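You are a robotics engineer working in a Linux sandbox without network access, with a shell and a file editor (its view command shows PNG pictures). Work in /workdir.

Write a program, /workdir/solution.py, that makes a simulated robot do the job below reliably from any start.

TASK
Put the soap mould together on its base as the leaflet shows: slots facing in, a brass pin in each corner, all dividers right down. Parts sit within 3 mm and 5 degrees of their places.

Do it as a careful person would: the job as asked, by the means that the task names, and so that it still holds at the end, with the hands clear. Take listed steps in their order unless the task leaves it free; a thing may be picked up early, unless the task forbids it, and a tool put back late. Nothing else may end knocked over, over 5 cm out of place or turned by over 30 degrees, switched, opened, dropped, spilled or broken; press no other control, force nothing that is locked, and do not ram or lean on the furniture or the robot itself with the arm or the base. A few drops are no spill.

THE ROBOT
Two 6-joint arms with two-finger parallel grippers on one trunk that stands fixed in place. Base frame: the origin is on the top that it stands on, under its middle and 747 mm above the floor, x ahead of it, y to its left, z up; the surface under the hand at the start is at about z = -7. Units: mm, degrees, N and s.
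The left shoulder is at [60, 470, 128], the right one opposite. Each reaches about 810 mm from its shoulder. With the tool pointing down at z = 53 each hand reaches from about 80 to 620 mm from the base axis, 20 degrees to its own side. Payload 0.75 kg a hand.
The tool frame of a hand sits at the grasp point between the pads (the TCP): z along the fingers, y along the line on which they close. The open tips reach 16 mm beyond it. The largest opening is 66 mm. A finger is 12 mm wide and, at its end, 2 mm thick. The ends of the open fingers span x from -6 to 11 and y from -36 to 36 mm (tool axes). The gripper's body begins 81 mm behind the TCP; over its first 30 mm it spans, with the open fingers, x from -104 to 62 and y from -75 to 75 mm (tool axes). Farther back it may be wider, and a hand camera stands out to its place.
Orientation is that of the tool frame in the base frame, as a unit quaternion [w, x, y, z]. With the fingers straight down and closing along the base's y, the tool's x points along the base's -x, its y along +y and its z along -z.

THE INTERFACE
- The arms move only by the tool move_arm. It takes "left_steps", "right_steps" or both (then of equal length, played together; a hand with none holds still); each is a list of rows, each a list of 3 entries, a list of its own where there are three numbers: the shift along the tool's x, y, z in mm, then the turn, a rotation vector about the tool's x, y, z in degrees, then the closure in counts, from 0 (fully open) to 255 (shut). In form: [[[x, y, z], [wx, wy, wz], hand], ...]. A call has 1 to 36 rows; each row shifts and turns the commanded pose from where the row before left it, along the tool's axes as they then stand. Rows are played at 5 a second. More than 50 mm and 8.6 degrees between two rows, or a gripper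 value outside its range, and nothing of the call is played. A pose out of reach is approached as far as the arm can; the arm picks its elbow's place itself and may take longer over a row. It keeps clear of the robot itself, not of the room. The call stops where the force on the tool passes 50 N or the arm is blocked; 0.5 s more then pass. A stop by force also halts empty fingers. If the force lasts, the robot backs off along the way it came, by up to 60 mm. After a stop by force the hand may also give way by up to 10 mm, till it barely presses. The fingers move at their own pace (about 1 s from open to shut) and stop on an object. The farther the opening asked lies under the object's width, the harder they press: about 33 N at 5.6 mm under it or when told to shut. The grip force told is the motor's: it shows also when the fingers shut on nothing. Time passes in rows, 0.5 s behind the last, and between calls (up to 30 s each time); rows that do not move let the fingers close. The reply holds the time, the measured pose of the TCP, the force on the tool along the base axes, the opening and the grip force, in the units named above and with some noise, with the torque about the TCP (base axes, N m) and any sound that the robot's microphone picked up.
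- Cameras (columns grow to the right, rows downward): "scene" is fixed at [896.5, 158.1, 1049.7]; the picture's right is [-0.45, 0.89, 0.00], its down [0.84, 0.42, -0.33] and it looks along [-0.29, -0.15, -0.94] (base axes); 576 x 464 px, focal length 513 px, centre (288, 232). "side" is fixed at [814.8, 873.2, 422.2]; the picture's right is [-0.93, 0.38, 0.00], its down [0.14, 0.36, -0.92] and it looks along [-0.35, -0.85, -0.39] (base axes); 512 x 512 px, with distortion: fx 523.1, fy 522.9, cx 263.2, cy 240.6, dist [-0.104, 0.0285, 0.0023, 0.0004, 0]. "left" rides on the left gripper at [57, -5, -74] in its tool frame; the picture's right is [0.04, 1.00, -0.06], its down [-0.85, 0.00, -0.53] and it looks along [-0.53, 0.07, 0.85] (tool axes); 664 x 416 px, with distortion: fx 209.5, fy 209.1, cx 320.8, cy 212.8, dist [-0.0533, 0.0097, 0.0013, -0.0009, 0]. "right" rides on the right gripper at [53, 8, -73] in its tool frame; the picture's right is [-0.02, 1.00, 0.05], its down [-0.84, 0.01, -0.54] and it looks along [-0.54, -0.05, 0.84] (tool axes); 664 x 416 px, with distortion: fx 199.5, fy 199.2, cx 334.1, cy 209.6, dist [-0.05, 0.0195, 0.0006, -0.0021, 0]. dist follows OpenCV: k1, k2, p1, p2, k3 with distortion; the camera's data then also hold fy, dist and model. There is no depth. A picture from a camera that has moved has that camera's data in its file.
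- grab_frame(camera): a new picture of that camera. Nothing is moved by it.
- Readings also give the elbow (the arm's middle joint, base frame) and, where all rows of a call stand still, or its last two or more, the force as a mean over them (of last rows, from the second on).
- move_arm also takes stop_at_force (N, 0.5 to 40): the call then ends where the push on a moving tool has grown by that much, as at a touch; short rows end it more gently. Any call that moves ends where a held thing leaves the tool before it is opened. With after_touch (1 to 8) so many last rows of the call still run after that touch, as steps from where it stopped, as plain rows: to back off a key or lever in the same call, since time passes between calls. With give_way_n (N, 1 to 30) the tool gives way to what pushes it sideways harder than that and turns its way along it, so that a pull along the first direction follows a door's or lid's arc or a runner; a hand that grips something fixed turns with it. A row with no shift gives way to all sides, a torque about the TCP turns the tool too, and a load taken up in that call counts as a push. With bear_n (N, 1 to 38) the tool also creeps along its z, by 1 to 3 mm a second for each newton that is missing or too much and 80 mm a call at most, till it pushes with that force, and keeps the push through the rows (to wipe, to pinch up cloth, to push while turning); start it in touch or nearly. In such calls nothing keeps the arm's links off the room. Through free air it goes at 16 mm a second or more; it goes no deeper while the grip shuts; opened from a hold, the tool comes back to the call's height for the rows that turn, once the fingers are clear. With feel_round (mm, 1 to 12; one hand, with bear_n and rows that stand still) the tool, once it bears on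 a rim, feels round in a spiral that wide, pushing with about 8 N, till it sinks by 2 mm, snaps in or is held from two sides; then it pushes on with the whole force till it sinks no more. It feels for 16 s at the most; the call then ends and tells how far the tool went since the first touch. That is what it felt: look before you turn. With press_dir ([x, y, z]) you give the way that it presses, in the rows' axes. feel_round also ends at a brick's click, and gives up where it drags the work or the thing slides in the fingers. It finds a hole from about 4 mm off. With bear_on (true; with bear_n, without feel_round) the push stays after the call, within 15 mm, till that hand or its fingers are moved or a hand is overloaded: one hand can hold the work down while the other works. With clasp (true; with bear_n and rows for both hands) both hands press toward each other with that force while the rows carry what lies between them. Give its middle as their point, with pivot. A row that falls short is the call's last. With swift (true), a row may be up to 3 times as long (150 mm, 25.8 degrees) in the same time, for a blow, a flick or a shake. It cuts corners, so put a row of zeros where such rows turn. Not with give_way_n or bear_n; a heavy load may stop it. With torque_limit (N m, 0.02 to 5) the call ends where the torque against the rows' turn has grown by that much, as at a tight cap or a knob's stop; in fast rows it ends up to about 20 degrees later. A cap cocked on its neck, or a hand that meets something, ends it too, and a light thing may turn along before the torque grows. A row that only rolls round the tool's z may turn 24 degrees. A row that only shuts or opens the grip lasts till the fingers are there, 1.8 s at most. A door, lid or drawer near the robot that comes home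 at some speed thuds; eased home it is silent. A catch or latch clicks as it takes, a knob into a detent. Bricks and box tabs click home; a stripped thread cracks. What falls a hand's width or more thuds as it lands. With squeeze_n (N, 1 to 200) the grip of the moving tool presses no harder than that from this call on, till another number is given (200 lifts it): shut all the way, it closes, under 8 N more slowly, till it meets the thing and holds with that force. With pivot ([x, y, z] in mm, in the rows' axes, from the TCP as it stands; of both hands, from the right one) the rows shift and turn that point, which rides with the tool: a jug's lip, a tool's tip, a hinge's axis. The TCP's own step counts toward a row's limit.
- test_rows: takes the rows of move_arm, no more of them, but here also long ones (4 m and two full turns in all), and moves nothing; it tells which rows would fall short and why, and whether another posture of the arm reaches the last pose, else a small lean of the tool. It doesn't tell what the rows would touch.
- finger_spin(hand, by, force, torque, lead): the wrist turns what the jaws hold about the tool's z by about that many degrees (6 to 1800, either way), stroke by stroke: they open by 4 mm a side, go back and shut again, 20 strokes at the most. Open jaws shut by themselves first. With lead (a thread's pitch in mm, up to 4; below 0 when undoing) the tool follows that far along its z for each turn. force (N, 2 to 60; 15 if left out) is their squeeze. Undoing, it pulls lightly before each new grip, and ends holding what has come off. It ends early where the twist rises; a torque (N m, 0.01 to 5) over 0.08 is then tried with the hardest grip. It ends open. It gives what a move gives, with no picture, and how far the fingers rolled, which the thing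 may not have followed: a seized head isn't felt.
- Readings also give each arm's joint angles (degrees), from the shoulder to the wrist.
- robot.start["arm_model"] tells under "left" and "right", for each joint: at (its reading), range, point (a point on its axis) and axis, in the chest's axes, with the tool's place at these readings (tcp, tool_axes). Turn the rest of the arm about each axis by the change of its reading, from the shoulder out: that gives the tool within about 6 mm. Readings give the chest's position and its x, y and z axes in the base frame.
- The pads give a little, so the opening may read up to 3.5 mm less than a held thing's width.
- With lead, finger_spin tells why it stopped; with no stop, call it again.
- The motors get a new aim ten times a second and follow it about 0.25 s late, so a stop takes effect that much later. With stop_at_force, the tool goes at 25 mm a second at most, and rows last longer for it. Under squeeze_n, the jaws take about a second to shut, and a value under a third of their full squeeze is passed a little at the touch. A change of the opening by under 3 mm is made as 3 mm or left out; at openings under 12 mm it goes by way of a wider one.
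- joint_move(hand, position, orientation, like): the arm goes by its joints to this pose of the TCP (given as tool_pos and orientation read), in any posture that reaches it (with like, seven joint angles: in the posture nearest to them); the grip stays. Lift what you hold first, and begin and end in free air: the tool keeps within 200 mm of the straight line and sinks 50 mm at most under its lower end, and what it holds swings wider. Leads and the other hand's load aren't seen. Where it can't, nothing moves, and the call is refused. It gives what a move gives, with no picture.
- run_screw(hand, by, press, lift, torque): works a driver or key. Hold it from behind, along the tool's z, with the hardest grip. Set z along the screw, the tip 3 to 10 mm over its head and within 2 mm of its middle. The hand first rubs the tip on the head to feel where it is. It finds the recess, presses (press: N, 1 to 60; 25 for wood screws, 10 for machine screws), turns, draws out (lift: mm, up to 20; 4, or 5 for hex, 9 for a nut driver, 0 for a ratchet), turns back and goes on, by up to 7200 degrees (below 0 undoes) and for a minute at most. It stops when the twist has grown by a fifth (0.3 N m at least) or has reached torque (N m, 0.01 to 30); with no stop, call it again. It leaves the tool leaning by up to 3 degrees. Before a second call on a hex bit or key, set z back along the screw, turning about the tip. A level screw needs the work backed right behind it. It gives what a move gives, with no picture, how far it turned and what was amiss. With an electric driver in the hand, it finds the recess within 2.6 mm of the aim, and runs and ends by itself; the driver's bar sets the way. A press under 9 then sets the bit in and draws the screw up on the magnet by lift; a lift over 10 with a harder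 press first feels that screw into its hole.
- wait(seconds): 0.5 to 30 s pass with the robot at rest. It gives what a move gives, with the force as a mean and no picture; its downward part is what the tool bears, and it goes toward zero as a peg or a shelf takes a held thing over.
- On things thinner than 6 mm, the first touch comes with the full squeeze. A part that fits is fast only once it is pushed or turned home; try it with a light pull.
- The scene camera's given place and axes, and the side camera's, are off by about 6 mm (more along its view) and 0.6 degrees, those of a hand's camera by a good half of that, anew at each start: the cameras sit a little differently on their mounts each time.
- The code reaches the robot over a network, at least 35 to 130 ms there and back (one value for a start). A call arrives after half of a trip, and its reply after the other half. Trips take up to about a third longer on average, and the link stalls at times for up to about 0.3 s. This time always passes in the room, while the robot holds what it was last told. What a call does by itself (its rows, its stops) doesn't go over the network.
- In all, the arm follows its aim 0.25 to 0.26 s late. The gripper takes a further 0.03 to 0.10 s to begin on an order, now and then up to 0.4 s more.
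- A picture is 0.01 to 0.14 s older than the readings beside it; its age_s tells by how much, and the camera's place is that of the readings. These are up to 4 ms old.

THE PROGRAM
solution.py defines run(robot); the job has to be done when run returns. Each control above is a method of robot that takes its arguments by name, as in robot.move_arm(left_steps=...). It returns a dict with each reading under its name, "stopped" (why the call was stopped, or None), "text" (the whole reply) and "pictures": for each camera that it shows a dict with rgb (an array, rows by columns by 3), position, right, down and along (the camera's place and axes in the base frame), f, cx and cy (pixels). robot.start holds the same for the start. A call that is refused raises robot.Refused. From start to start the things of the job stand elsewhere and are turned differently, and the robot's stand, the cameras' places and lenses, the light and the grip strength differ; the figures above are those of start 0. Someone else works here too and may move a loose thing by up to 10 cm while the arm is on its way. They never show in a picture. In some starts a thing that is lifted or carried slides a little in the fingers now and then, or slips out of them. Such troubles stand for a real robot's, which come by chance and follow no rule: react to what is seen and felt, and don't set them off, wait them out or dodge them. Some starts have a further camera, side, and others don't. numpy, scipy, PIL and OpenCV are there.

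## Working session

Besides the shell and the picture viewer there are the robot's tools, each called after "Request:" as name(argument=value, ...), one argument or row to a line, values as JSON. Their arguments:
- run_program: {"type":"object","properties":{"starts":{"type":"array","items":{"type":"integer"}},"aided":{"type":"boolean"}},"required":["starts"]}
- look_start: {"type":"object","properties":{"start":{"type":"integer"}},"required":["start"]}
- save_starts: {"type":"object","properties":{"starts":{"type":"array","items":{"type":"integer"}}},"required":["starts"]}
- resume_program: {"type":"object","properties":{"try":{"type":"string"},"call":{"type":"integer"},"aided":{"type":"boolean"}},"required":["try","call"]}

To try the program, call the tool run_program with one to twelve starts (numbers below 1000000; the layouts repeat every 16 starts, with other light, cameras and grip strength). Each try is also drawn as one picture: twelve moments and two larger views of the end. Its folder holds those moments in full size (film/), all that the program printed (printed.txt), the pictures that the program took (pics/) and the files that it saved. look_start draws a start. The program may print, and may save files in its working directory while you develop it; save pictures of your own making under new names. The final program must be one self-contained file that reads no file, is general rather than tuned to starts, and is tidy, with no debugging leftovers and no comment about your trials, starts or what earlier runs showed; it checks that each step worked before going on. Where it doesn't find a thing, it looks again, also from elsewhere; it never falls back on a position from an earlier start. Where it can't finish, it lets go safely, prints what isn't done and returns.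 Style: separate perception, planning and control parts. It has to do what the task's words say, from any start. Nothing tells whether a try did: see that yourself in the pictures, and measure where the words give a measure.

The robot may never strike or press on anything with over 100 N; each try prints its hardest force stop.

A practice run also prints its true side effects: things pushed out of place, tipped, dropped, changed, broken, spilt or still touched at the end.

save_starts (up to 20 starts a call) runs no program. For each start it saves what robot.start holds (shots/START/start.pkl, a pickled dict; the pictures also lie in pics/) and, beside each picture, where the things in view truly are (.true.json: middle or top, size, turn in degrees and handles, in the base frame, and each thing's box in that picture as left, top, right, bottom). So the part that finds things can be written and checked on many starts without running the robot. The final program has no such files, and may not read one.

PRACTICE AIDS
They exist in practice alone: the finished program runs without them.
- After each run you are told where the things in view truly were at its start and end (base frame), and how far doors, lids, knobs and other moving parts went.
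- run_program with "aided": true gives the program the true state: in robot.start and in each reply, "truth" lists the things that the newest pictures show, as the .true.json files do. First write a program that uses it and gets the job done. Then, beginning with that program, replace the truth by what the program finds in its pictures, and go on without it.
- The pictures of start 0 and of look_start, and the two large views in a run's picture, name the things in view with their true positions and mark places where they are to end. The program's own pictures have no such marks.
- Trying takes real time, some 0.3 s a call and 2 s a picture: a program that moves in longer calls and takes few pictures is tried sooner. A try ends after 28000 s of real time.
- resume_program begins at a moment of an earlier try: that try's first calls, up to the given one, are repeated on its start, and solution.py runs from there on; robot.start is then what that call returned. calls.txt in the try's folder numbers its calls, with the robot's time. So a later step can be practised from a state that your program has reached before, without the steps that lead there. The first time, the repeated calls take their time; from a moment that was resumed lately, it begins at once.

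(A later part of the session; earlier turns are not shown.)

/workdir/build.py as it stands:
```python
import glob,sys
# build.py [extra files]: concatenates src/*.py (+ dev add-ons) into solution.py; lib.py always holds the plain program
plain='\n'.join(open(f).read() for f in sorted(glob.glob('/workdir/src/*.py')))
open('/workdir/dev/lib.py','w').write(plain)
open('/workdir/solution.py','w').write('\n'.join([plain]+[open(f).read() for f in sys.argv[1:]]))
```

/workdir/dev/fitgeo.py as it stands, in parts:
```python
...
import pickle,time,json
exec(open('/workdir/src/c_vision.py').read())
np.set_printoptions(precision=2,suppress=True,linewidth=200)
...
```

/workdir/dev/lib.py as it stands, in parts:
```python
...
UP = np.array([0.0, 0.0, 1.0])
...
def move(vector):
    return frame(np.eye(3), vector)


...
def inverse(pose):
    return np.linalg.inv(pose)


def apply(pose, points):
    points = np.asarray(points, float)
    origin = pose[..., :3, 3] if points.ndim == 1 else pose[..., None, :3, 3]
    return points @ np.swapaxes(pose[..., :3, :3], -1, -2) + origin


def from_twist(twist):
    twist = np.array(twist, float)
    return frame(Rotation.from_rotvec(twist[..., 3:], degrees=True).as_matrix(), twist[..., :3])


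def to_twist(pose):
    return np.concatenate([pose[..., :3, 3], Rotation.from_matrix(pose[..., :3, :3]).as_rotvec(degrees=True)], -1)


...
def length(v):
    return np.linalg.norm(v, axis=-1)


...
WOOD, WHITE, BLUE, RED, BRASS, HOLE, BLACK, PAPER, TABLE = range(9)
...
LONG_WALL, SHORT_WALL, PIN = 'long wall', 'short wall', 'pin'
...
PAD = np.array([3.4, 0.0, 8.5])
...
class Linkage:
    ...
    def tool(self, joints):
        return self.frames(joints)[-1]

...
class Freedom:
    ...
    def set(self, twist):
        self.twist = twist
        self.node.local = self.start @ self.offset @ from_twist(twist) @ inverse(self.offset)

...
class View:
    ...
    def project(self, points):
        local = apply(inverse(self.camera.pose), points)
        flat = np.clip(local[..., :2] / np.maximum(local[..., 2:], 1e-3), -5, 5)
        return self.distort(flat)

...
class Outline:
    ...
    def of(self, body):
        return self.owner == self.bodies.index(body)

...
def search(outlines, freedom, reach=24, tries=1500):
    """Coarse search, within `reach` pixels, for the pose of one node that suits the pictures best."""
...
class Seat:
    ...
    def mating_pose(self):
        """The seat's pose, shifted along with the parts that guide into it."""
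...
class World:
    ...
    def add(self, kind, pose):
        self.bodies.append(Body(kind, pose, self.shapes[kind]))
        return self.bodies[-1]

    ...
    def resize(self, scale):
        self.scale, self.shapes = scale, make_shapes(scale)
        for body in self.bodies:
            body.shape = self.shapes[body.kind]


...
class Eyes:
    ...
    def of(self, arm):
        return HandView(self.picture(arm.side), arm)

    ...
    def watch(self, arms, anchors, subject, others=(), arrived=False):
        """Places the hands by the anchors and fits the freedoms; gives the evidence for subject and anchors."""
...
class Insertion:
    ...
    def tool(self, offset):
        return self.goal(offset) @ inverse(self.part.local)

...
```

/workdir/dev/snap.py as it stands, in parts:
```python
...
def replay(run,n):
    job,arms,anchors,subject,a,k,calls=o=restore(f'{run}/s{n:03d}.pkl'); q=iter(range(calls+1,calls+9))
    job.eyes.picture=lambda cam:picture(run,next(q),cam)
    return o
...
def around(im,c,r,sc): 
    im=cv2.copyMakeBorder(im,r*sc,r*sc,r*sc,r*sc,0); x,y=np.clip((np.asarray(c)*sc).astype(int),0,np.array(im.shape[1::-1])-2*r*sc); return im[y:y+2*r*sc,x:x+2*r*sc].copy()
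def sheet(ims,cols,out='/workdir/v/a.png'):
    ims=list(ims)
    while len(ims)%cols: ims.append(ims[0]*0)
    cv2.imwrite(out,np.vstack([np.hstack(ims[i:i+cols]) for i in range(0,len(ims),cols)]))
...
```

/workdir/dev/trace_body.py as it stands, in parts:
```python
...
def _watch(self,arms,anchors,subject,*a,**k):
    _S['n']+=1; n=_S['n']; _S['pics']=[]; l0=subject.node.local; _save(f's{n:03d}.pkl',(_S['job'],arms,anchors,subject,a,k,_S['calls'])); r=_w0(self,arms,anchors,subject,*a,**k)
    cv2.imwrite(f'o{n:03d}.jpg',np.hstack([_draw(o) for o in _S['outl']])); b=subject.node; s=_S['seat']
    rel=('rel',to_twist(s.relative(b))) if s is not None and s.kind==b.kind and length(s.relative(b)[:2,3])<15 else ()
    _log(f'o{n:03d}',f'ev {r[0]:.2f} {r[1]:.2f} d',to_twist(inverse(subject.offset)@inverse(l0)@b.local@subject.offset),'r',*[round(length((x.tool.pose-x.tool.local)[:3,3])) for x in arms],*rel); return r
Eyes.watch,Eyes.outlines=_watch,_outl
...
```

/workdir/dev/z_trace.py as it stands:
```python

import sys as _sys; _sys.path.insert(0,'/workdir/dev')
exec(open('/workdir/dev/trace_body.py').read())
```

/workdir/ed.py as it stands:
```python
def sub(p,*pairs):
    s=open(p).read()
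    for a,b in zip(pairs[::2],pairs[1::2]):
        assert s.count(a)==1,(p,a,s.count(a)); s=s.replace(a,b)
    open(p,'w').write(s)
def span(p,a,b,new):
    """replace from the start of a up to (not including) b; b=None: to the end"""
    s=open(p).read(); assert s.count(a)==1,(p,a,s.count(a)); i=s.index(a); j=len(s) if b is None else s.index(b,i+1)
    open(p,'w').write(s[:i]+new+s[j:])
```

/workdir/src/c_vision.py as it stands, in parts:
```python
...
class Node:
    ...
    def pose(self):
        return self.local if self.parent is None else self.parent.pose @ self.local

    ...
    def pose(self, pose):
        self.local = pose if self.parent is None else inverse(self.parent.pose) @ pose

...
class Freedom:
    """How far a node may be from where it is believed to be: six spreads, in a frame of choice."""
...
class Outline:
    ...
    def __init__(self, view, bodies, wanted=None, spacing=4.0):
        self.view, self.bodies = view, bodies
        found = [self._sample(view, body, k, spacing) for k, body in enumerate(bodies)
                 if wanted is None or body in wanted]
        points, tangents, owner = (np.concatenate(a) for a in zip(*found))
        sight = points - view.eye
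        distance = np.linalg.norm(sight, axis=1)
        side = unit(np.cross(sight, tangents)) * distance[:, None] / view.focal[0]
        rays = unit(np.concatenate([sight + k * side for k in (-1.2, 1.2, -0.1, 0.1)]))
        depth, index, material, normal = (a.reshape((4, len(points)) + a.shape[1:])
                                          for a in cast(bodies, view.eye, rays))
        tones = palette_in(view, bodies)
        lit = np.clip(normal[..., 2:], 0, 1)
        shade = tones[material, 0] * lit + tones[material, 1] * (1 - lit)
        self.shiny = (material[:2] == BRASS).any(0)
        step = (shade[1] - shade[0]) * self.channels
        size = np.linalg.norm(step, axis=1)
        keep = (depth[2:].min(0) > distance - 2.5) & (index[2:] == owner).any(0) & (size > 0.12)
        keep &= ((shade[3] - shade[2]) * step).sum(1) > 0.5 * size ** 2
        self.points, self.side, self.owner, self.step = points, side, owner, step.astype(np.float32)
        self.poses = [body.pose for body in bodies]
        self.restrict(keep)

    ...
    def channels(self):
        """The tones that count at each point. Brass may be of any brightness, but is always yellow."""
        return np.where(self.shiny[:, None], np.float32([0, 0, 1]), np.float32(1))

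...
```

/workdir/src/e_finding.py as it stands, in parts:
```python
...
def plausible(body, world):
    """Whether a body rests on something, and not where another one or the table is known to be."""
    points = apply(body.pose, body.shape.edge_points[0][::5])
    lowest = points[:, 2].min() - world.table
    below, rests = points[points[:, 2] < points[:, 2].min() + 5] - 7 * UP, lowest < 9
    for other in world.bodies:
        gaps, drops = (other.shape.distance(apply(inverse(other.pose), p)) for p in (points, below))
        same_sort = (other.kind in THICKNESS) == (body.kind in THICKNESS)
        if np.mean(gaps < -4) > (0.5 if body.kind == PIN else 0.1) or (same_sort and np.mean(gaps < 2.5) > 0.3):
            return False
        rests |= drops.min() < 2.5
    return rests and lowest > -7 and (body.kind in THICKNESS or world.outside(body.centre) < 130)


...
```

```bash
cd /workdir; python - <<'E'
from ed import *
sub('src/e_finding.py',"""    below, rests = points[points[:, 2] < points[:, 2].min() + 5] - 7 * UP, lowest < 9
""","""    below, rests = points[(points[:, 2] < points[:, 2].min() + 5) | (body.kind == PIN)] - 7 * UP, lowest < 9
""")
E
awk '$1>=360 && $1<=600' runs/027_start53/log.txt | grep -v -E 'FOLLOW|moved|FIND_M|known|missing' | cut -c1-150 | head -150
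```

```text
 362   688   o066 ev 0.51 0.80 d [-0.2 0.1 -0.0 0.0 -0.0 0.0] r 1 1 rel [-0.6 -0.3 -0.4 0.0 0.0 0.0]
 363   695 FETCH pin
 363   695  PICK cost 2.0
 363   695   PICK left pin@[540.2 401.5 12.8] g(pad[0.5 0.0 13.6] z[-1.0 0.0 -0.0] x[-0.0 0.0 1.0] w5.5)
 366   706    o067 ev 0.77 0.58 d [-0.1 -0.4 -0.1 -0.5 -0.3 0.2] r 0
 370   710    o068 ev 0.64 0.55 d [-0.1 -0.1 0.0 -0.0 -0.0 -0.0] r 1
 372   713    TAKE pin@[540.1 401.0 12.8] g(pad[0.5 0.0 13.6] z[-1.0 0.0 -0.0] x[-0.0 0.0 1.0] w5.5)
 373   715      width 4.40 inhand [0.2 0.0 0.2 0.0 -0.3 0.0]
 375   717    o069 ev 0.79 0.85 d [-1.2 0.3 1.1 0.1 0.2 -0.1] r 0
 375   717 DELIVER left
 375   717  HAND_OVER left right [418.2 -0.1 147.2]/60/55 g(pad[0.0 0.0 62.5] z[0.0 0.0 -1.0] x[-1.0 0.0 -0.0] w17.7)
 379   729   o070 ev 0.88 0.91 d [0.1 0.0 0.8 0.4 0.5 -0.3] r 1 1
 382   731   o071 ev 0.85 0.89 d [-0.0 0.0 0.4 0.2 -0.1 -0.0] r 2 2
 386   737   TAKE pin@[386.8 -0.8 169.5] g(pad[0.0 0.0 62.5] z[0.0 0.0 -1.0] x[-1.0 0.0 -0.0] w17.7)
 387   739     width 16.30 inhand [-0.0 0.0 -0.1 0.0 -0.1 0.0]
 391   748   o072 ev 0.78 0.77 d [0.1 -0.2 1.2 -0.2 2.0 0.0] r 2
 391   748 DELIVER right
 391   748  INSERT right seat(pin 121,74)
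 392   756   POST_WATCHER right seat(pin 121,74)
 393   761     dist [210, 284] q [47.1 30.4 59.0 -0.6 92.2 152.1]
 395   761   o073 ev 0.56 0.64 d [0.1 -0.0 0.6 -1.0 -4.6 0.1] r 2 2 rel [0.2 5.1 67.2 3.8 -2.1 0.1]
 395   761   ENTER [0.0 0.0] 1
 396   764    . aim [-0.0 0.7 57.6] err [-0.9 1.0 0.0 0.2 -0.0 0.2]
 397   765    . aim [-0.0 0.7 57.6] err [-0.7 -0.2 -0.4 0.1 0.0 0.2]
 399   765    o074 ev 0.60 0.65 d [0.3 0.1 -0.4 -0.6 -0.6 0.0] r 2 2 rel [-0.7 1.4 57.1 1.0 0.1 -0.0]
 400   768    . aim [0.0 0.6 49.6] err [-0.1 -0.5 4.4 -0.2 0.4 0.1]
 401   769    . aim [0.1 0.9 49.5] err [-0.8 -0.7 4.5 -0.3 0.5 0.2]
 402   771    . aim [0.5 1.0 45.1] err [-1.8 -0.9 8.9 -0.5 1.1 -0.2]
 402   771     failed
 403   772   . aim [-1.3 0.1 61.6] err [0.7 0.1 -0.6 0.1 0.1 0.1]
 405   772   o075 ev 0.62 0.64 d [0.1 -0.0 -0.0 -0.6 -0.3 0.0] r 2 2 rel [-0.8 1.0 60.5 0.3 1.5 0.0]
 405   772   ENTER [0.0 0.0] -1
 406   774    . aim [0.0 0.9 57.6] err [0.9 -0.4 -0.5 0.3 -0.0 -0.1]
 407   775    . aim [0.0 0.9 57.6] err [0.7 -0.3 -0.8 0.3 -0.0 -0.1]
 408   776    . aim [0.0 0.9 57.6] err [-0.1 -0.2 -0.7 -0.3 -0.1 -0.1]
 410   776    o076 ev 0.61 0.63 d [0.2 -0.0 -0.2 -0.6 -0.2 0.0] r 3 2 rel [-0.5 1.3 56.6 0.3 0.2 0.0]
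 411   778    . aim [0.0 0.9 49.6] err [-1.1 0.6 3.3 -0.2 0.4 0.3]
 412   780    . aim [0.5 0.2 48.8] err [-1.8 1.1 4.1 -0.3 0.5 0.2]
 413   781    . aim [1.0 -0.1 44.7] err [-2.6 1.2 8.2 -0.6 1.0 0.1]
 413   781     failed
 414   783   . aim [-1.6 1.1 61.6] err [0.8 -0.7 -0.5 0.1 0.1 0.4]
 416   783   o077 ev 0.61 0.65 d [-0.0 0.0 0.1 -0.9 -1.0 0.0] r 3 2 rel [-0.7 1.8 60.8 0.9 1.1 -0.0]
 416   783   ENTER [0.0 1.4] 1
 417   784    . aim [0.6 1.6 57.6] err [-1.0 -0.4 1.5 -0.1 0.3 0.2]
 418   786    . aim [0.6 1.6 57.6] err [0.2 1.2 -1.3 0.1 -0.1 0.1]
 419   787    . aim [0.6 1.6 57.6] err [0.4 0.9 1.0 0.0 -0.1 0.0]
 420   788    . aim [0.6 1.6 57.6] err [-0.7 0.5 1.0 -0.1 0.2 -0.1]
 422   788    o078 ev 0.62 0.63 d [0.0 -0.0 -0.0 -0.5 0.3 0.0] r 3 2 rel [-0.8 2.3 58.4 -0.0 0.7 -0.0]
 423   790    . aim [0.6 1.6 57.6] err [0.6 -0.6 -0.8 -0.1 -0.1 0.1]
 424   791    . aim [0.6 1.6 57.6] err [0.1 0.3 -0.7 -0.1 -0.1 0.0]
 426   791    o079 ev 0.55 0.65 d [0.1 0.0 -0.1 -0.5 -0.5 0.0] r 3 2 rel [0.8 2.7 56.8 0.6 -0.0 -0.0]
 427   794    . aim [0.6 1.6 49.6] err [-1.3 -0.9 2.9 -0.0 0.2 -0.2]
 428   795    . aim [0.6 1.7 46.5] err [-1.3 -1.3 5.9 -0.4 0.6 -0.3]
 428   795     failed
 429   796   . aim [-0.7 0.4 61.6] err [-0.4 0.3 -0.3 -0.1 -0.1 -0.2]
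 431   796   o080 ev 0.60 0.64 d [0.1 -0.0 -0.2 -0.2 -0.1 0.0] r 4 2 rel [-1.0 1.1 61.2 -0.2 0.5 0.0]
 431   796   ENTER [0.0 -1.4] -1
 432   798    . aim [1.0 -0.5 57.6] err [-0.6 0.4 1.1 0.2 0.2 -0.1]
 434   798    o081 ev 0.58 0.64 d [-0.2 -0.0 0.3 -0.9 -0.3 0.0] r 4 2 rel [0.1 0.8 58.2 1.0 0.6 -0.0]
 435   801    . aim [1.0 -0.5 57.6] err [-0.2 -0.2 -0.5 -0.1 -0.2 -0.0]
 437   801    o082 ev 0.61 0.64 d [-0.0 -0.0 -0.0 -0.4 -0.0 0.0] r 4 2 rel [0.4 -0.6 57.1 0.1 0.1 -0.0]
 438   804    . aim [1.0 -0.5 49.6] err [-1.6 -1.1 2.4 -0.4 0.4 -0.2]
 439   805    . aim [0.8 0.4 46.3] err [-1.7 -2.0 5.7 -0.6 0.6 -0.1]
 439   805     failed
 440   806   . aim [-0.8 -1.6 61.6] err [-0.5 0.9 -0.1 0.2 0.1 -0.1]
 442   806   o083 ev 0.62 0.65 d [0.1 0.1 -0.1 -0.6 -0.7 0.0] r 4 2 rel [-1.5 0.6 61.6 0.5 0.6 0.0]
 442   806   TROUBLE the pin does not go in
 444   811 . aim [-1.5 0.6 101.6] err [0.7 0.5 -0.4 -0.0 -0.0 0.1]
 444   811 TAKE_STOCK
 454   850 DELIVER right
 454   850  INSERT right seat(pin 121,74)
 457   864   POST_WATCHER right seat(pin 121,74) 90
 458   869     dist [215, 235] q [42.9 26.7 65.2 9.3 86.5 146.6]
 460   869   o085 ev 0.55 0.74 d [0.5 -0.2 0.4 6.1 0.5 7.9] r 2 1 rel [5.0 -4.0 69.6 -4.7 -5.2 -0.2]
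 460   869   POST_WATCHER right seat(pin 121,74)
 461   876     dist [214, 226] q [42.9 26.7 65.2 9.3 86.5 146.6]
 463   876   o086 ev 0.64 0.66 d [-0.6 -0.2 0.7 -0.7 2.7 0.1] r 3 1 rel [3.6 -5.4 67.6 -6.5 -3.0 -0.2]
 463   876   ENTER [0.0 0.0] 1
 464   879    . aim [-0.0 0.4 57.6] err [0.7 0.5 -4.0 0.1 -0.4 0.0]
 465   880    . aim [-0.0 0.4 57.6] err [0.3 0.1 -0.4 0.1 0.0 0.1]
 467   880    o087 ev 0.65 0.67 d [1.0 0.2 -1.3 -0.9 -1.8 0.0] r 3 1 rel [-0.1 2.3 58.8 2.1 -0.1 0.0]
 468   882    . aim [-0.1 0.3 57.6] err [-0.7 -0.6 0.1 -0.1 -0.0 0.1]
 469   884    . aim [-0.1 0.3 57.6] err [-0.2 -0.3 -0.0 -0.1 -0.0 0.1]
 471   884    o088 ev 0.64 0.67 d [0.1 -0.1 0.0 -0.6 -0.3 -0.0] r 3 1 rel [-0.7 0.7 57.6 0.5 0.4 -0.0]
 472   886    . aim [-0.1 0.4 49.6] err [-1.3 0.1 5.3 -0.1 0.4 -0.1]
 473   888    . aim [0.6 0.3 50.1] err [-2.2 0.1 4.7 -0.2 0.4 -0.1]
 474   889    . aim [1.2 0.3 45.3] err [-3.1 0.1 9.4 -0.3 1.0 -0.1]
 474   889     failed
 475   890   . aim [-1.9 0.4 61.6] err [1.4 0.2 -1.3 0.0 -0.0 0.1]
 477   890   o089 ev 0.64 0.67 d [-0.0 -0.1 -0.1 -0.7 -0.6 -0.0] r 3 1 rel [-0.6 1.4 60.5 0.6 1.2 -0.0]
 477   890   ENTER [1.4 0.0] -1
 478   892    . aim [2.1 0.1 57.6] err [0.6 0.4 -0.4 0.1 0.0 -0.0]
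 480   892    o090 ev 0.64 0.67 d [0.1 0.1 -0.0 -0.9 -0.8 -0.0] r 3 1 rel [2.4 1.6 56.8 1.3 0.3 -0.0]
 481   894    . aim [2.1 -0.0 57.6] err [-1.3 0.4 -0.6 -0.1 0.1 -0.0]
 482   895    . aim [2.1 -0.0 57.6] err [1.4 1.2 -0.1 0.2 -0.1 0.1]
 483   896    . aim [2.1 -0.0 57.6] err [-0.1 -0.8 -0.1 -0.0 0.3 0.1]
 484   898    . aim [2.1 -0.0 57.6] err [-0.0 -0.7 -1.0 0.0 -0.1 -0.2]
 486   898    o091 ev 0.64 0.66 d [-0.0 -0.1 0.1 0.6 0.7 0.0] r 3 1 rel [2.3 -1.6 56.5 -0.9 -0.2 -0.0]
 487   900    . aim [2.1 0.1 57.6] err [0.3 1.1 -1.0 -0.1 -0.2 -0.2]
 488   900    . aim [2.1 0.1 57.6] err [0.4 0.9 -0.1 -0.1 -0.2 -0.2]
 489   902    . aim [2.1 0.1 57.6] err [-1.4 0.2 0.9 0.1 0.2 -0.2]
 490   903    . aim [2.1 0.1 57.6] err [-0.6 0.4 0.4 -0.1 0.2 0.3]
 492   903    o092 ev 0.67 0.67 d [0.1 -0.0 -0.1 0.0 -0.1 0.0] r 3 1 rel [1.5 0.4 58.0 0.0 0.1 -0.0]
 493   906    . aim [2.1 -0.1 49.6] err [-1.6 -0.1 5.2 -0.1 0.3 0.0]
 494   907    . aim [1.5 0.1 50.0] err [-0.8 -0.4 4.7 -0.1 0.3 -0.1]
 495   908    . aim [1.2 0.2 45.3] err [-1.3 -0.7 9.5 -0.2 0.6 -0.1]
 495   908     failed
 496   910   . aim [-0.1 -0.5 61.6] err [-1.3 -0.0 3.4 -0.2 0.1 -0.2]
 498   910   o093 ev 0.66 0.67 d [-0.3 0.1 0.4 -0.2 -0.1 -0.0] r 3 1 rel [-1.3 0.0 64.6 -0.2 0.8 -0.0]
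 498   910   ENTER [-1.4 0.0] 1
 499   912    . aim [-0.2 0.1 57.6] err [1.0 0.7 -0.9 0.1 -0.1 0.2]
 500   913    . aim [-0.2 0.1 57.6] err [1.2 0.7 -1.4 0.1 -0.4 -0.1]
 501   914    . aim [-0.2 0.1 57.6] err [1.0 -0.2 0.6 0.2 0.0 0.1]
 502   915    . aim [-0.2 0.1 57.6] err [-1.2 -0.3 0.3 0.2 0.3 0.1]
 504   915    o094 ev 0.66 0.66 d [-0.0 0.1 0.2 -0.0 -0.1 -0.0] r 3 1 rel [-1.4 -0.2 57.4 0.2 0.2 0.0]
 505   917    . aim [-0.2 -0.1 57.6] err [-0.2 0.0 0.1 0.0 -0.0 0.1]
 507   917    o095 ev 0.68 0.68 d [0.3 -0.1 -0.6 0.4 -0.2 0.0] r 3 1 rel [-0.5 -0.3 58.6 -0.0 -0.4 0.0]
 508   920    . aim [-0.2 -0.1 49.6] err [-1.1 0.8 4.9 -0.3 0.4 -0.1]
 509   921    . aim [-0.2 -0.5 49.9] err [-1.4 1.3 4.7 -0.2 0.6 -0.1]
 510   923    . aim [0.1 -0.8 45.2] err [-2.4 1.0 9.4 -0.4 0.9 -0.3]
 510   923     failed
 511   924   . aim [-2.3 0.2 61.6] err [0.5 -1.3 -1.5 0.1 -0.0 -0.0]
 513   924   o096 ev 0.71 0.67 d [-0.0 -0.0 0.0 0.0 -0.6 0.0] r 3 1 rel [-1.1 -0.3 60.2 0.2 0.5 0.0]
 513   924   ENTER [1.6 1.6] -1
 514   926    . aim [2.7 1.0 57.6] err [-0.5 0.1 -0.3 0.2 0.0 -0.2]
 516   926    o097 ev 0.67 0.66 d [-0.1 0.2 0.2 0.1 -0.1 0.0] r 3 1 rel [2.2 1.0 56.8 0.2 -0.2 -0.0]
 517   928    . aim [2.7 1.1 49.6] err [-0.5 0.2 4.7 -0.0 0.3 -0.2]
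 518   930    . aim [1.0 0.7 49.7] err [-1.6 -1.0 4.4 -0.5 0.6 -0.2]
 519   931    . aim [1.6 1.4 45.2] err [-2.2 -1.6 8.9 -0.7 0.9 -0.1]
 519   931     failed
 520   932   . aim [-0.6 -0.2 61.6] err [1.2 0.3 -1.1 0.1 -0.1 0.2]
 522   932   o098 ev 0.62 0.67 d [0.0 -0.1 -0.2 -0.4 -0.4 -0.0] r 3 1 rel [0.5 0.6 60.9 -0.1 0.9 -0.0]
 522   932   TROUBLE the pin does not go in
 524   937 . aim [0.5 0.6 100.9] err [0.6 -0.1 -2.2 -0.0 0.0 -0.1]
 524   937 TAKE_STOCK
 534   976 DELIVER right
 534   976  INSERT right seat(pin 121,74)
 537   990   POST_WATCHER right seat(pin 121,74) 90
 538   996     dist [212, 236] q [43.5 25.3 68.2 7.7 82.9 139.3]
 540   996   o100 ev 0.63 0.76 d [0.6 0.5 3.0 4.6 0.3 -8.8] r 4 1 rel [2.8 -2.3 60.9 -2.5 -3.0 -0.1]
 540   996   POST_WATCHER right seat(pin 121,74)
 541  1002     dist [208, 236] q [43.5 25.3 68.2 7.7 82.9 139.3]
 543  1002   o101 ev 0.59 0.63 d [-0.5 -0.0 0.9 -1.2 1.0 -0.2] r 4 1 rel [1.3 -2.4 60.0 -2.8 -1.4 -0.0]
 543  1002   ENTER [0.0 0.0] 1
 544  1005    . aim [-0.0 -0.2 57.6] err [-0.7 -0.5 0.1 -0.3 0.0 0.2]
 545  1006    . aim [-0.0 -0.2 57.6] err [-0.8 0.7 0.2 -0.0 0.1 -0.3]
 546  1008    . aim [-0.0 -0.2 57.6] err [-0.5 0.3 0.2 0.0 0.1 -0.0]
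 548  1008    o102 ev 0.61 0.61 d [-0.0 -0.2 -0.1 -0.7 0.2 -0.0] r 4 1 rel [-1.0 0.4 58.0 0.3 0.8 0.0]
 549  1010    . aim [-0.1 -0.3 49.6] err [-3.0 -0.7 5.3 -0.6 0.8 0.0]
 550  1012    . aim [1.0 0.1 50.1] err [-3.4 -1.1 4.8 -0.5 0.7 -0.0]
```

```bash
cd /workdir; awk '$1>=550 && $1<=700' runs/027_start53/log.txt | grep -v -E 'FOLLOW|FIND_M|known|missing|\. aim' | cut -c1-150 | head -70; cat dev/zoom.py; cd dev; export OMP_NUM_THREADS=1; python zoom.py 027_start53 45 2 74 78 85 88 95 100
```

```text
 551  1013     failed
 554  1014   o103 ev 0.60 0.61 d [0.2 0.1 -0.3 -0.6 -2.0 0.0] r 4 1 rel [-2.4 2.0 61.1 1.5 0.5 -0.0]
 554  1014   ENTER [-1.6 -1.6] -1
 559  1019    o104 ev 0.60 0.61 d [-0.2 -0.2 0.1 -0.5 0.1 -0.0] r 4 1 rel [-0.4 -1.5 58.1 0.3 0.4 -0.0]
 562  1024     failed
 565  1026   o105 ev 0.61 0.62 d [0.4 0.2 -0.5 -0.1 -2.0 0.1] r 4 1 rel [-1.6 0.4 60.4 1.1 0.1 -0.0]
 565  1026   ENTER [-1.6 1.6] 1
 571  1031    o106 ev 0.56 0.61 d [-0.2 -0.0 0.3 0.1 0.0 0.0] r 4 1 rel [-0.0 2.5 57.5 -0.0 0.1 -0.0]
 576  1037    o107 ev 0.58 0.62 d [-0.7 -0.3 0.7 -0.3 0.1 -0.0] r 3 1 rel [-1.0 2.8 40.7 0.3 0.5 -0.0]
 576  1037   WORK_DOWN
 584  1048   PRESS_HOME
 585  1052    press -4.00 moved [0.1 -0.3 0.0]
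 587  1052    o108 ev 0.60 0.58 d [-0.4 1.2 -0.6 -0.0 -0.0 0.0] r 3 1 rel [-1.1 2.0 0.1 -0.2 -0.0 -0.0]
 591  1057   o109 ev 0.92 0.61 d [0.7 -0.9 0.1 -0.0 0.0 0.0] r 4 1 rel [-0.4 1.2 0.1 -0.0 0.0 -0.0]
 592  1063 FETCH pin
 592  1063  PICK cost 0.2
 592  1063   PICK left pin@[542.2 340.3 16.0] g(pad[0.5 0.0 40.9] z[-1.0 0.0 -0.0] x[-0.0 0.0 1.0] w5.5)
 595  1078    o110 ev 0.58 0.56 d [-0.3 0.8 -0.1 -0.2 0.0 -0.3] r 0
 600  1084    o111 ev 0.51 0.49 d [-0.4 1.0 -0.0 -0.1 -0.0 -0.4] r 1
 603  1088    TROUBLE something is in the way of the pin
 605  1092 TAKE_STOCK
 607  1098    moved ev 0.40 0.60 0.81
 614  1120 FETCH pin
 614  1120  PICK cost 0.3
 614  1120   PICK left pin@[540.1 340.0 16.5] g(pad[0.5 0.0 40.9] z[-1.0 0.0 0.0] x[-0.0 -0.0 -1.0] w5.5)
 616  1130    o113 ev 0.68 0.50 d [-2.3 -0.6 0.2 -0.2 0.0 0.4] r 1
 621  1136    o114 ev 0.84 0.44 d [-0.3 -0.1 0.1 -0.3 -0.1 0.7] r 2
 626  1142    TROUBLE something is in the way of the pin
 628  1147 TAKE_STOCK
 631  1155    moved pin board@[471.6 316.6 17.7] ev 0.40 0.48 0.81
 638  1177 FETCH pin
 638  1177  PICK cost 0.8
 638  1177   PICK left pin@[530.4 340.9 16.9] g(pad[-0.5 0.0 41.0] z[1.0 0.0 -0.3] x[0.3 -0.0 1.0] w5.5)
 640  1192    o116 ev 0.57 0.55 d [-0.1 -0.6 0.3 -0.4 -0.1 -0.4] r 1
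 644  1196    o117 ev 0.55 0.45 d [0.2 -0.2 0.1 -0.2 -0.1 0.5] r 2
 649  1203    TROUBLE something is in the way of the pin
 651  1207 TAKE_STOCK
 654  1215    moved pin board@[465.3 317.6 17.7] ev 0.41 0.60 0.81
 661  1241 FETCH pin
 661  1241  PICK cost 5.8
 661  1241   PICK left pin@[529.3 340.9 12.2] g(pad[-3.5 0.0 27.3] z[1.0 0.0 0.0] x[0.0 0.0 -1.0] w5.5)
 663  1254    o119 ev 0.74 0.41 d [-1.3 -1.8 0.3 -0.1 -0.2 0.4] r 2
 666  1257    o120 ev 0.77 0.34 d [0.4 -0.5 0.1 -0.1 -0.0 0.4] r 1
 668  1260    TROUBLE something is in the way of the pin
 670  1264 TAKE_STOCK
 672  1270    moved ev 0.40 0.50 0.82
 678  1290 FETCH pin
 678  1290  PICK cost 5.0
 678  1290   PICK left pin@[528.8 341.5 15.7] g(pad[3.5 0.0 13.6] z[-1.0 0.0 -0.0] x[-0.0 0.0 1.0] w5.5)
 681  1305    o122 ev 0.76 0.29 d [1.1 2.2 -0.2 -1.1 -0.2 1.4] r 4
 683  1307    o123 ev 0.71 0.18 d [-0.4 -0.5 -0.0 -0.0 -0.0 0.0] r 3
 685  1310    TAKE pin@[529.5 343.2 15.4] g(pad[3.5 0.0 13.6] z[-1.0 0.0 -0.0] x[-0.0 0.0 1.0] w5.5)
 686  1311      width 4.40 inhand [-1.3 0.0 1.0 0.0 -0.2 0.0]
 688  1314    o124 ev 0.75 0.83 d [0.3 0.2 0.9 0.1 0.7 0.3] r 3
 688  1314 DELIVER left
 688  1314  HAND_OVER left right [375.8 24.4 147.2]/60/55 g(pad[0.0 0.0 62.5] z[0.8 0.0 -0.6] x[-0.6 0.0 -0.8] w17.7)
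 692  1325   o125 ev 0.72 0.77 d [0.1 0.2 2.0 0.1 1.1 -0.6] r 1 1
 695  1327   o126 ev 0.68 0.77 d [0.8 -0.1 -1.6 0.2 -5.1 0.3] r 1 1
 696  1329   TAKE pin@[391.0 -1.3 165.3] g(pad[0.0 0.0 62.5] z[0.8 0.0 -0.6] x[-0.6 0.0 -0.8] w17.7)
 697  1331     width 16.30 inhand [-0.6 0.0 -0.8 0.0 -0.2 0.0]
# python zoom.py run radius scale n n n : crops round the subject of looks, raw and overlaid
from snap import *
run='/workdir/runs/'+sys.argv[1]; r,sc=int(sys.argv[2]),int(sys.argv[3]); ims=[]
for n in map(int,sys.argv[4:]):
    job,arms,anchors,subject,a,k,calls=replay(run,n); keep=[]
    o0=job.eyes.outlines
    def o(*x): keep[:]=o0(*x); return keep[:]
    job.eyes.outlines=o; print(n,np.round(job.eyes.watch(arms,anchors,subject,*a,**k)[:2],2).tolist(),to_twist(subject.node.local))
    for ol in (keep*2)[:2]:
        c=ol.view.project(subject.node.centre[None])[0]
        ims+=[around(cv2.resize(ol.view.rgb[...,::-1].astype(np.uint8),None,fx=sc,fy=sc,interpolation=cv2.INTER_CUBIC),c,r,sc),around(draw(ol,sc),c,r,sc)]
sheet(ims,4)
74 [0.6, 0.65] [  0.1   1.9  72.2 -75.3 160.9  -4.8]
78 [0.62, 0.63] [ -1.0   4.8  71.8 -75.4 160.8  -9.2]
85 [0.55, 0.74] [ -2.1  -0.2  72.1 -84.8 152.7  -4.7]
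88 [0.64, 0.67] [ -1.0   2.1  71.5 -85.8 153.9  -7.3]
95 [0.68, 0.68] [ -2.3   3.0  71.3 -85.6 153.2  -9.2]
100 [0.63, 0.76] [ -2.5  -0.3  74.3 -72.3 157.6  -4.5]
```

View /workdir/v/a.png

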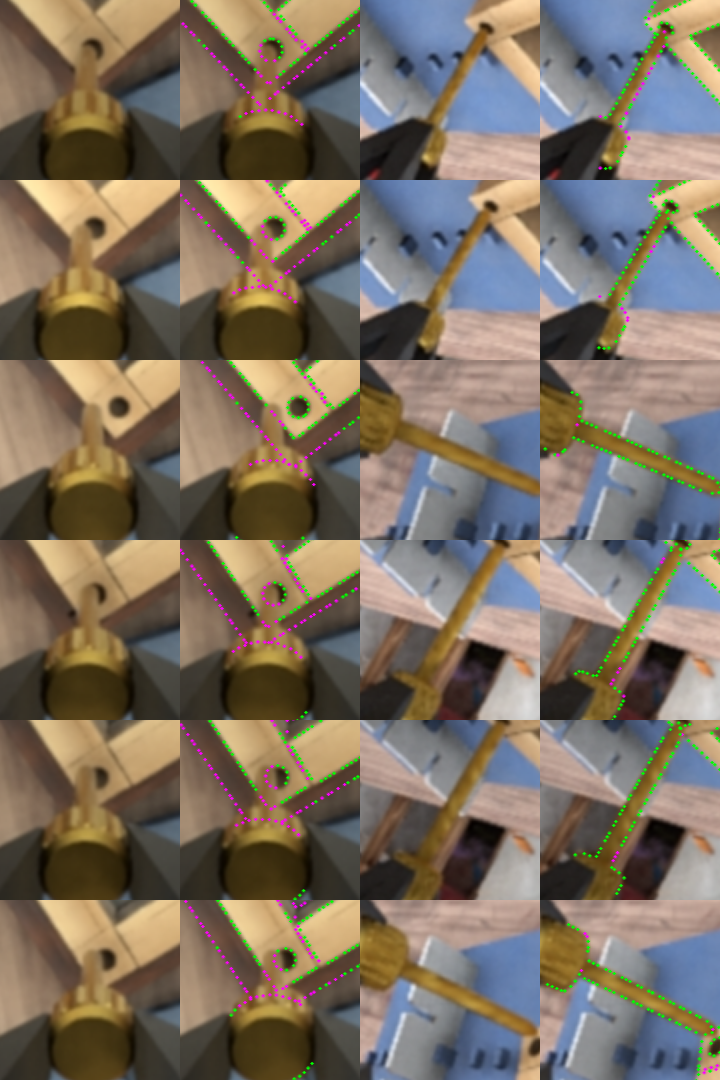

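```bash
cd /workdir/dev; cat > st_pin.py <<'E'
import re,glob,numpy as np
def seqs(pattern='02[3-9]'):
    for f in sorted(glob.glob(f'/workdir/runs/{pattern}_start*/log.txt')):
        cur=None; prev=None
        for l in open(f):
            m=re.search(r' o(\d\d\d) ev (\S+) (\S+) d \[(.*?)\] r ([\d ]+)(?:rel \[(.*?)\])?',l)
            if ' INSERT ' in l:
                cur=dict(run=f[:-8],looks=[],fails=0,prev=prev,name=l.split('INSERT')[1].strip()) if 'seat(pin' in l else None
            elif m:
                prev=int(m[1])
                if cur: cur['looks'].append((int(m[1]),float(m[2]),m[6] and np.array(m[6].split(),float)))
            elif cur and 'failed' in l: cur['fails']+=1
            elif cur and ('WORK_DOWN' in l or 'TROUBLE' in l): cur['ok']='WORK' in l; yield cur; cur=None
if __name__=='__main__':
    import collections; d=collections.defaultdict(list)
    for s in seqs():
        r=s['looks'][-1][2] if s['looks'] else None
        d[s['run'][-11:]].append(f"{s['name'][0]}{s['fails']}"+(f"({r[0]:.1f},{r[1]:.1f})" if s['ok'] else 'X'))
    for k,v in d.items(): print(k,*v)
E
python st_pin.py
```

```text
023_start16 l0(-0.2,1.7) l0(0.0,0.0) r1(-0.4,0.3) l0(0.4,2.6)
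023_start17 l0(0.9,1.6) l0(0.4,0.1) l0(1.0,0.5) l0(-1.0,-0.9) l0(1.5,0.3) l0(1.7,1.7)
023_start18 l0(0.7,-0.3) l0(0.2,0.6) r0(-2.4,-1.4) r0(-0.0,-0.6)
023_start20 l0(1.0,1.5) l0(0.9,0.7) l0(0.1,-0.2) r0(0.3,0.2)
023_start21 l0(-0.3,-0.4) l0(-0.7,1.0) l4X l0X l0(-1.3,1.6) r4X r0(-1.1,0.0)
023_start22 l0(0.7,-0.6) l0(0.3,1.0) l0(1.4,-1.8) l0(-1.2,-1.4)
023_start25 l0(0.2,0.3) l0(-1.2,-0.7) l0(-1.7,-1.2) l0(0.0,-0.4)
023_start26 l0(-0.0,0.2) r0(-0.6,-0.8) r0(0.8,0.4) r0(-0.8,0.4)
024_start17 l0(0.8,0.1) l0(-0.2,0.0) r0(1.7,0.3) r0(0.3,-0.3)
025_start33 l0(-0.4,0.4) l0(0.3,-0.4) r0(0.6,0.1) r0(-0.5,0.1)
025_start35 l0(0.8,0.9) l0(0.6,0.7) l0(-0.0,0.9) r0(-0.9,-0.3)
025_start39 l0(0.3,0.3) l0(1.8,0.0) l0(1.8,1.0) l0(0.2,0.2)
025_start40 l0(-0.1,0.4) l0(-0.4,0.5) l0(0.9,0.3) r0(1.0,-1.1)
025_start44 l0(0.8,-0.6) l0(-0.1,0.2) l0(1.6,0.8) l0(-1.0,-0.1)
025_start47 l0(0.3,-0.9) l0(0.2,-1.6) l0(-0.3,0.3) l0(-0.0,0.5)
025_start62 l0(0.2,0.5) l0(-0.3,-0.8) l0(0.0,-2.6) l0(-0.3,-0.3) l0(0.3,-2.1)
026_start32 l0(1.6,-0.8) l0(1.0,-0.4) r0(0.2,0.7) l0X l0(1.1,0.7)
026_start34 l0(-0.5,1.5) l0(0.4,0.5) r0(-1.2,0.1)
026_start37 l0(1.0,-0.1) l0(1.0,0.4) r2(1.5,1.6) r2(-1.7,1.1)
026_start41 l0(0.6,1.2) l0(-0.2,0.9) l0(1.1,1.3)
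026_start45 l0(0.3,-0.5) r0(0.2,-0.4) l0(0.6,0.2)
026_start59 l0(-0.5,1.2) l0(-1.1,-0.3) l0(-0.2,0.0)
027_start48 l0(0.8,0.0) l0(-0.4,-0.5) r0(0.4,1.0) l0(0.8,0.5)
027_start50 l0(-1.4,-0.5) l0(1.4,0.9) r2(0.8,3.3) r0(0.6,0.8)
027_start53 l3(0.8,-2.0) l0(-1.6,-0.6) r4X r4X r2(-1.0,2.8) r0(1.2,1.9)
027_start54 l0(1.0,-0.5) l0(0.1,0.0) r0(-1.4,0.3) r0(-0.4,0.8)
027_start57 l0(1.0,0.1) l1(0.3,0.1) l0(-0.2,-0.5) r0(-0.0,-0.9)
027_start58 l0(-0.8,-1.3) r0(0.2,0.2) r0(-1.1,-0.3) r0(0.4,0.6)
027_start61 l0(0.4,0.2) l0X l0X l0(-0.1,1.4) l0(0.8,-0.1) r0(-0.3,0.4)
027_start75 l0X l0(0.5,-0.1) l0(0.2,-0.5) l0(-0.2,-0.4)
```

```bash
cd /workdir; python build.py dev/z_trace.py; cd dev; export OMP_NUM_THREADS=1; cat > t_brass.py <<'E'
from snap import *
from st_pin import seqs
ims=[]; seen=set()
for s in seqs('02[5-9]'):
    if not s['ok'] or len(s['looks'])<3: continue
    key=(s['run'],s['name'][0])
    if key in seen: continue
    seen.add(key); n=s['looks'][-2][0]
    job,arms,anchors,subject,a,k,calls=replay(s['run'],n); v=job.eyes.of(arms[0]); pin=subject.node
    c=v.project(apply(pin.pose,(0,0,14)))
    im=cv2.resize(around(v.rgb[...,::-1].astype(np.uint8),c,24,1),(168,168),interpolation=cv2.INTER_CUBIC); cv2.putText(im,s['run'][-2:]+s['name'][0]+str(s['fails']),(2,14),0,.5,(255,255,255)); ims.append(im)
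sheet(ims,9)
E
python t_brass.py
```

```text
(no output)
```

View /workdir/v/a.png

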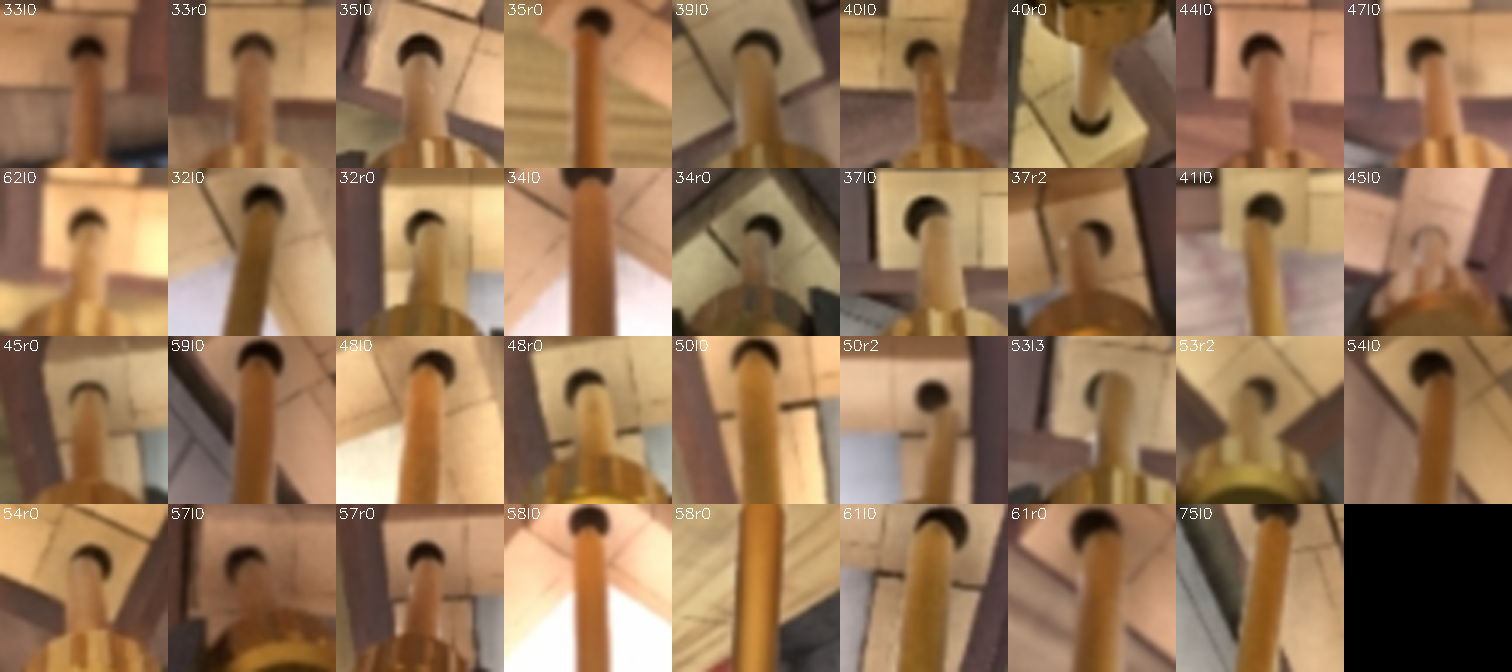

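```bash
cd /workdir; export OMP_NUM_THREADS=1 OPENBLAS_NUM_THREADS=1; cat > dev/t_chain.py <<'E'
# replays pin insertions with the in-hand pose chained through; prints the tip's offset from the hole at the first look inside
from snap import *
from st_pin import seqs
E=[]
for s in seqs('02[67]'):
    if len(s['looks'])<3 or not(s['ok'] or s['fails']): continue
    local=None; out=[]
    for n,ev,rel in s['looks']:
        job,arms,anchors,subject,a,k,calls=replay(s['run'],n); pin=subject.node
        if local is not None: pin.local=local; subject=Freedom(pin,subject.spread,arms[0].tool.pose@move(PAD))
        r=job.eyes.watch(arms,anchors,subject,*a,**k); local=pin.local
        seat=min([x for x in job.world.seats if x.kind==PIN],key=lambda x:length(x.pose[:3,3]-pin.pose[:3,3]))
        out.append(f'{local[1,3]:.1f}')
    e=(inverse(seat.mating_pose())@pin.pose)[:2,3]
    if s['ok']: E.append(length(e))
    if s['fails'] or length(e)>1.6: print(s['run'][-11:],s['name'][0],s['fails'],s['ok'],e,'tip y',*out,f'ev {r[0]:.2f}',flush=True)
print(len(E),'rms',np.sqrt(np.mean(np.square(E))),'median',np.median(E))
E
(cd dev; python t_chain.py > /tmp/c0.txt 2>&1 &) ; sleep 8; python - <<'E'
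from ed import *
sub('src/c_vision.py',"""        self.shiny = (material[:2] == BRASS).any(0)
""","""        brass, level = material[:2] == BRASS, normal[:2, :, 2] > 0.8
        self.shiny = brass.any(0) & ~np.where(brass, ~level, level & np.isin(material[:2], (WOOD, HOLE))).all(0)
""",'''"""The tones that count at each point. Brass may be of any brightness, but is always yellow."""''','''"""The tones that count at each point. Brass is yellow, but its brightness is known only over a wall's top."""''')
E
python build.py dev/z_trace.py; cd dev; python t_chain.py > /tmp/c1.txt 2>&1; sleep 5; cat /tmp/c0.txt; echo; cat /tmp/c1.txt
```

```text
026_start37 r 2 True [1.6 0.8] tip y 1.0 2.3 2.9 3.7 4.2 3.5 4.0 3.6 ev 0.76
026_start37 r 2 True [-1.2  1.7] tip y 0.8 2.0 2.1 2.3 2.2 1.8 2.0 1.8 2.4 ev 0.76
027_start50 l 0 True [1.7 0.7] tip y 0.3 0.3 0.3 ev 0.85
027_start50 r 2 True [1.4 4.0] tip y -3.5 -3.6 -4.1 -4.6 -5.0 -5.7 -5.5 ev 0.69
027_start53 l 3 True [ 1.1 -3.1] tip y -0.6 -1.4 -1.9 -2.4 -2.5 -3.1 -3.1 -3.1 -3.4 ev 0.65
027_start53 r 4 False [-1.4  0.1] tip y 1.2 1.9 2.6 3.2 4.2 4.8 5.3 5.5 6.4 6.8 7.5 ev 0.62
027_start53 r 4 False [0.5 0.7] tip y -0.2 0.4 1.6 2.1 2.8 3.8 3.1 3.1 3.4 3.5 3.0 2.9 2.9 3.2 ev 0.62
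027_start53 r 2 True [-1.3  3.3] tip y -0.3 1.1 1.6 2.4 2.7 3.0 2.9 3.0 ev 0.58
027_start57 l 1 True [0.1 0.3] tip y -2.2 -2.1 -2.3 -2.4 -2.1 ev 0.63
51 rms 1.3120660638309405 median 0.8578380800366763

026_start37 l 0 True [1.6 1.0] tip y -0.2 -0.2 -0.2 ev 0.65
026_start37 r 2 True [2.7 1.6] tip y 1.4 2.0 2.3 3.4 3.9 4.3 4.5 4.6 ev 0.64
026_start37 r 2 True [-0.8  0.9] tip y 0.9 1.2 1.0 1.1 0.9 0.8 0.9 1.0 1.6 ev 0.74
026_start45 l 0 True [ 1.9 -0.6] tip y 0.3 0.2 -0.4 ev 0.75
027_start50 r 2 True [0.5 1.9] tip y -3.3 -3.4 -3.6 -3.7 -3.3 -3.6 -3.5 ev 0.66
027_start50 r 0 True [2.1 0.8] tip y -1.5 -1.7 -1.6 ev 0.62
027_start53 l 3 True [ 0.8 -2.0] tip y -0.6 -0.8 -0.8 -1.4 -1.7 -1.9 -2.1 -2.1 -2.3 ev 0.67
027_start53 r 4 False [-0.3 -2.5] tip y 1.2 0.8 1.7 1.9 2.8 2.9 3.1 4.0 4.3 4.3 5.1 ev 0.64
027_start53 r 4 False [-0.3  2.3] tip y -0.1 0.5 1.3 2.1 3.2 4.2 3.8 4.2 4.0 4.0 4.5 4.6 5.1 4.8 ev 0.64
027_start53 r 2 True [ 0.0 -1.0] tip y 0.0 -0.4 -0.7 -0.1 -0.3 -0.6 -0.7 -0.8 ev 0.55
027_start57 l 1 True [ 0.5 -1.2] tip y -2.1 -0.9 -2.4 -0.9 -0.5 ev 0.68
51 rms 1.153613974115172 median 0.8135755804287864
```

```bash
cd /workdir; export OMP_NUM_THREADS=1 OPENBLAS_NUM_THREADS=1; python - <<'E'
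from ed import *
sub('dev/t_chain.py',"""        if local is not None: pin.local=local; subject=Freedom(pin,subject.spread,arms[0].tool.pose@move(PAD))
        r=job.eyes.watch(arms,anchors,subject,*a,**k); local=pin.local
""","""        if local is None: first=pin.local
        else:
            pin.local=move(PAD)@from_twist(to_twist(move(-PAD)@local@inverse(first)@move(PAD))*(1,K,1,K,1,K))@move(-PAD)@first; subject=Freedom(pin,subject.spread,arms[0].tool.pose@move(PAD))
        r=job.eyes.watch(arms,anchors,subject,*a,**k); local=pin.local
        if subject.spread[3]>5: first=local
""","E=[]","E=[]; K=float(sys.argv[1])")
E
cd dev; python t_chain.py 0 > /tmp/c0.txt 2>&1 & cd /workdir/dev; python t_chain.py 0.5 > /tmp/c1.txt 2>&1; wait; cat /tmp/c0.txt; echo; cat /tmp/c1.txt
```

```text
026_start37 l 0 True [1.7 1.1] tip y -0.2 -0.1 -0.2 ev 0.65
026_start37 r 2 True [-1.8  0.3] tip y 1.4 1.4 0.9 1.0 1.1 0.6 1.0 0.4 ev 0.66
026_start37 r 2 True [-0.5  0.2] tip y 0.9 0.8 0.3 0.3 -0.1 0.4 0.1 0.5 0.9 ev 0.76
026_start45 l 0 True [ 1.7 -0.3] tip y 0.3 -0.0 -0.2 ev 0.75
026_start45 l 0 True [-1.0 -1.5] tip y -1.0 -0.7 -0.7 0.0 ev 0.72
027_start50 r 2 True [0.2 1.0] tip y -3.3 -2.8 -3.1 -3.0 -2.7 -3.0 -2.6 ev 0.64
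027_start53 l 3 True [-1.4  1.2] tip y -0.6 -0.0 0.2 -0.2 0.4 0.1 -0.2 0.2 0.9 ev 0.69
027_start53 r 4 False [ 1.7 -6.8] tip y 1.2 0.3 0.8 0.3 0.8 0.3 0.3 0.4 0.2 0.8 0.7 ev 0.62
027_start53 r 4 False [ 1.9 -2.2] tip y -0.1 0.5 0.9 0.1 0.7 0.4 0.2 0.6 1.5 0.4 -0.1 0.9 -0.4 0.5 ev 0.65
027_start53 r 2 True [-0.0 -0.5] tip y 0.0 -0.4 -0.6 0.0 -0.4 -0.4 -0.7 -0.4 ev 0.59
027_start54 l 0 True [ 1.2 -1.1] tip y -0.1 -0.5 -0.5 -0.7 ev 0.73
027_start57 l 1 True [ 0.6 -1.4] tip y -2.1 -0.6 -2.3 -0.6 -0.3 ev 0.71
027_start61 l 0 True [-0.4  1.6] tip y 0.1 0.0 0.1 -0.1 -0.0 0.1 ev 0.51
51 rms 1.0205871093581786 median 0.8246533037723817

026_start37 r 2 True [-1.2  0.4] tip y 1.4 1.6 1.6 1.6 1.6 0.9 1.4 0.9 ev 0.66
026_start37 r 2 True [-0.5  0.3] tip y 0.9 1.0 0.7 0.7 0.4 0.4 0.2 0.5 1.0 ev 0.77
026_start45 l 0 True [ 1.7 -0.4] tip y 0.3 0.2 -0.3 ev 0.72
027_start50 r 2 True [0.2 1.1] tip y -3.3 -3.0 -3.1 -3.1 -2.8 -3.0 -2.7 ev 0.69
027_start53 l 3 True [-1.2  1.0] tip y -0.6 -0.3 -0.0 -0.4 0.0 -0.1 -0.4 -0.2 0.6 ev 0.65
027_start53 r 4 False [ 1.6 -6.2] tip y 1.2 0.5 1.0 0.7 1.0 0.8 0.6 0.8 0.6 1.0 1.2 ev 0.60
027_start53 r 4 False [ 1.7 -1.9] tip y -0.1 0.5 1.2 0.7 0.9 1.5 0.7 0.9 1.9 1.1 0.6 1.3 0.8 0.9 ev 0.62
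027_start53 r 2 True [-0.1 -1.0] tip y 0.0 -0.4 -0.6 0.1 -0.3 -0.5 -0.6 -0.7 ev 0.57
027_start57 l 1 True [ 0.5 -1.3] tip y -2.1 -0.6 -2.3 -0.8 -0.4 ev 0.70
51 rms 0.9265479907088142 median 0.780726641814551
```

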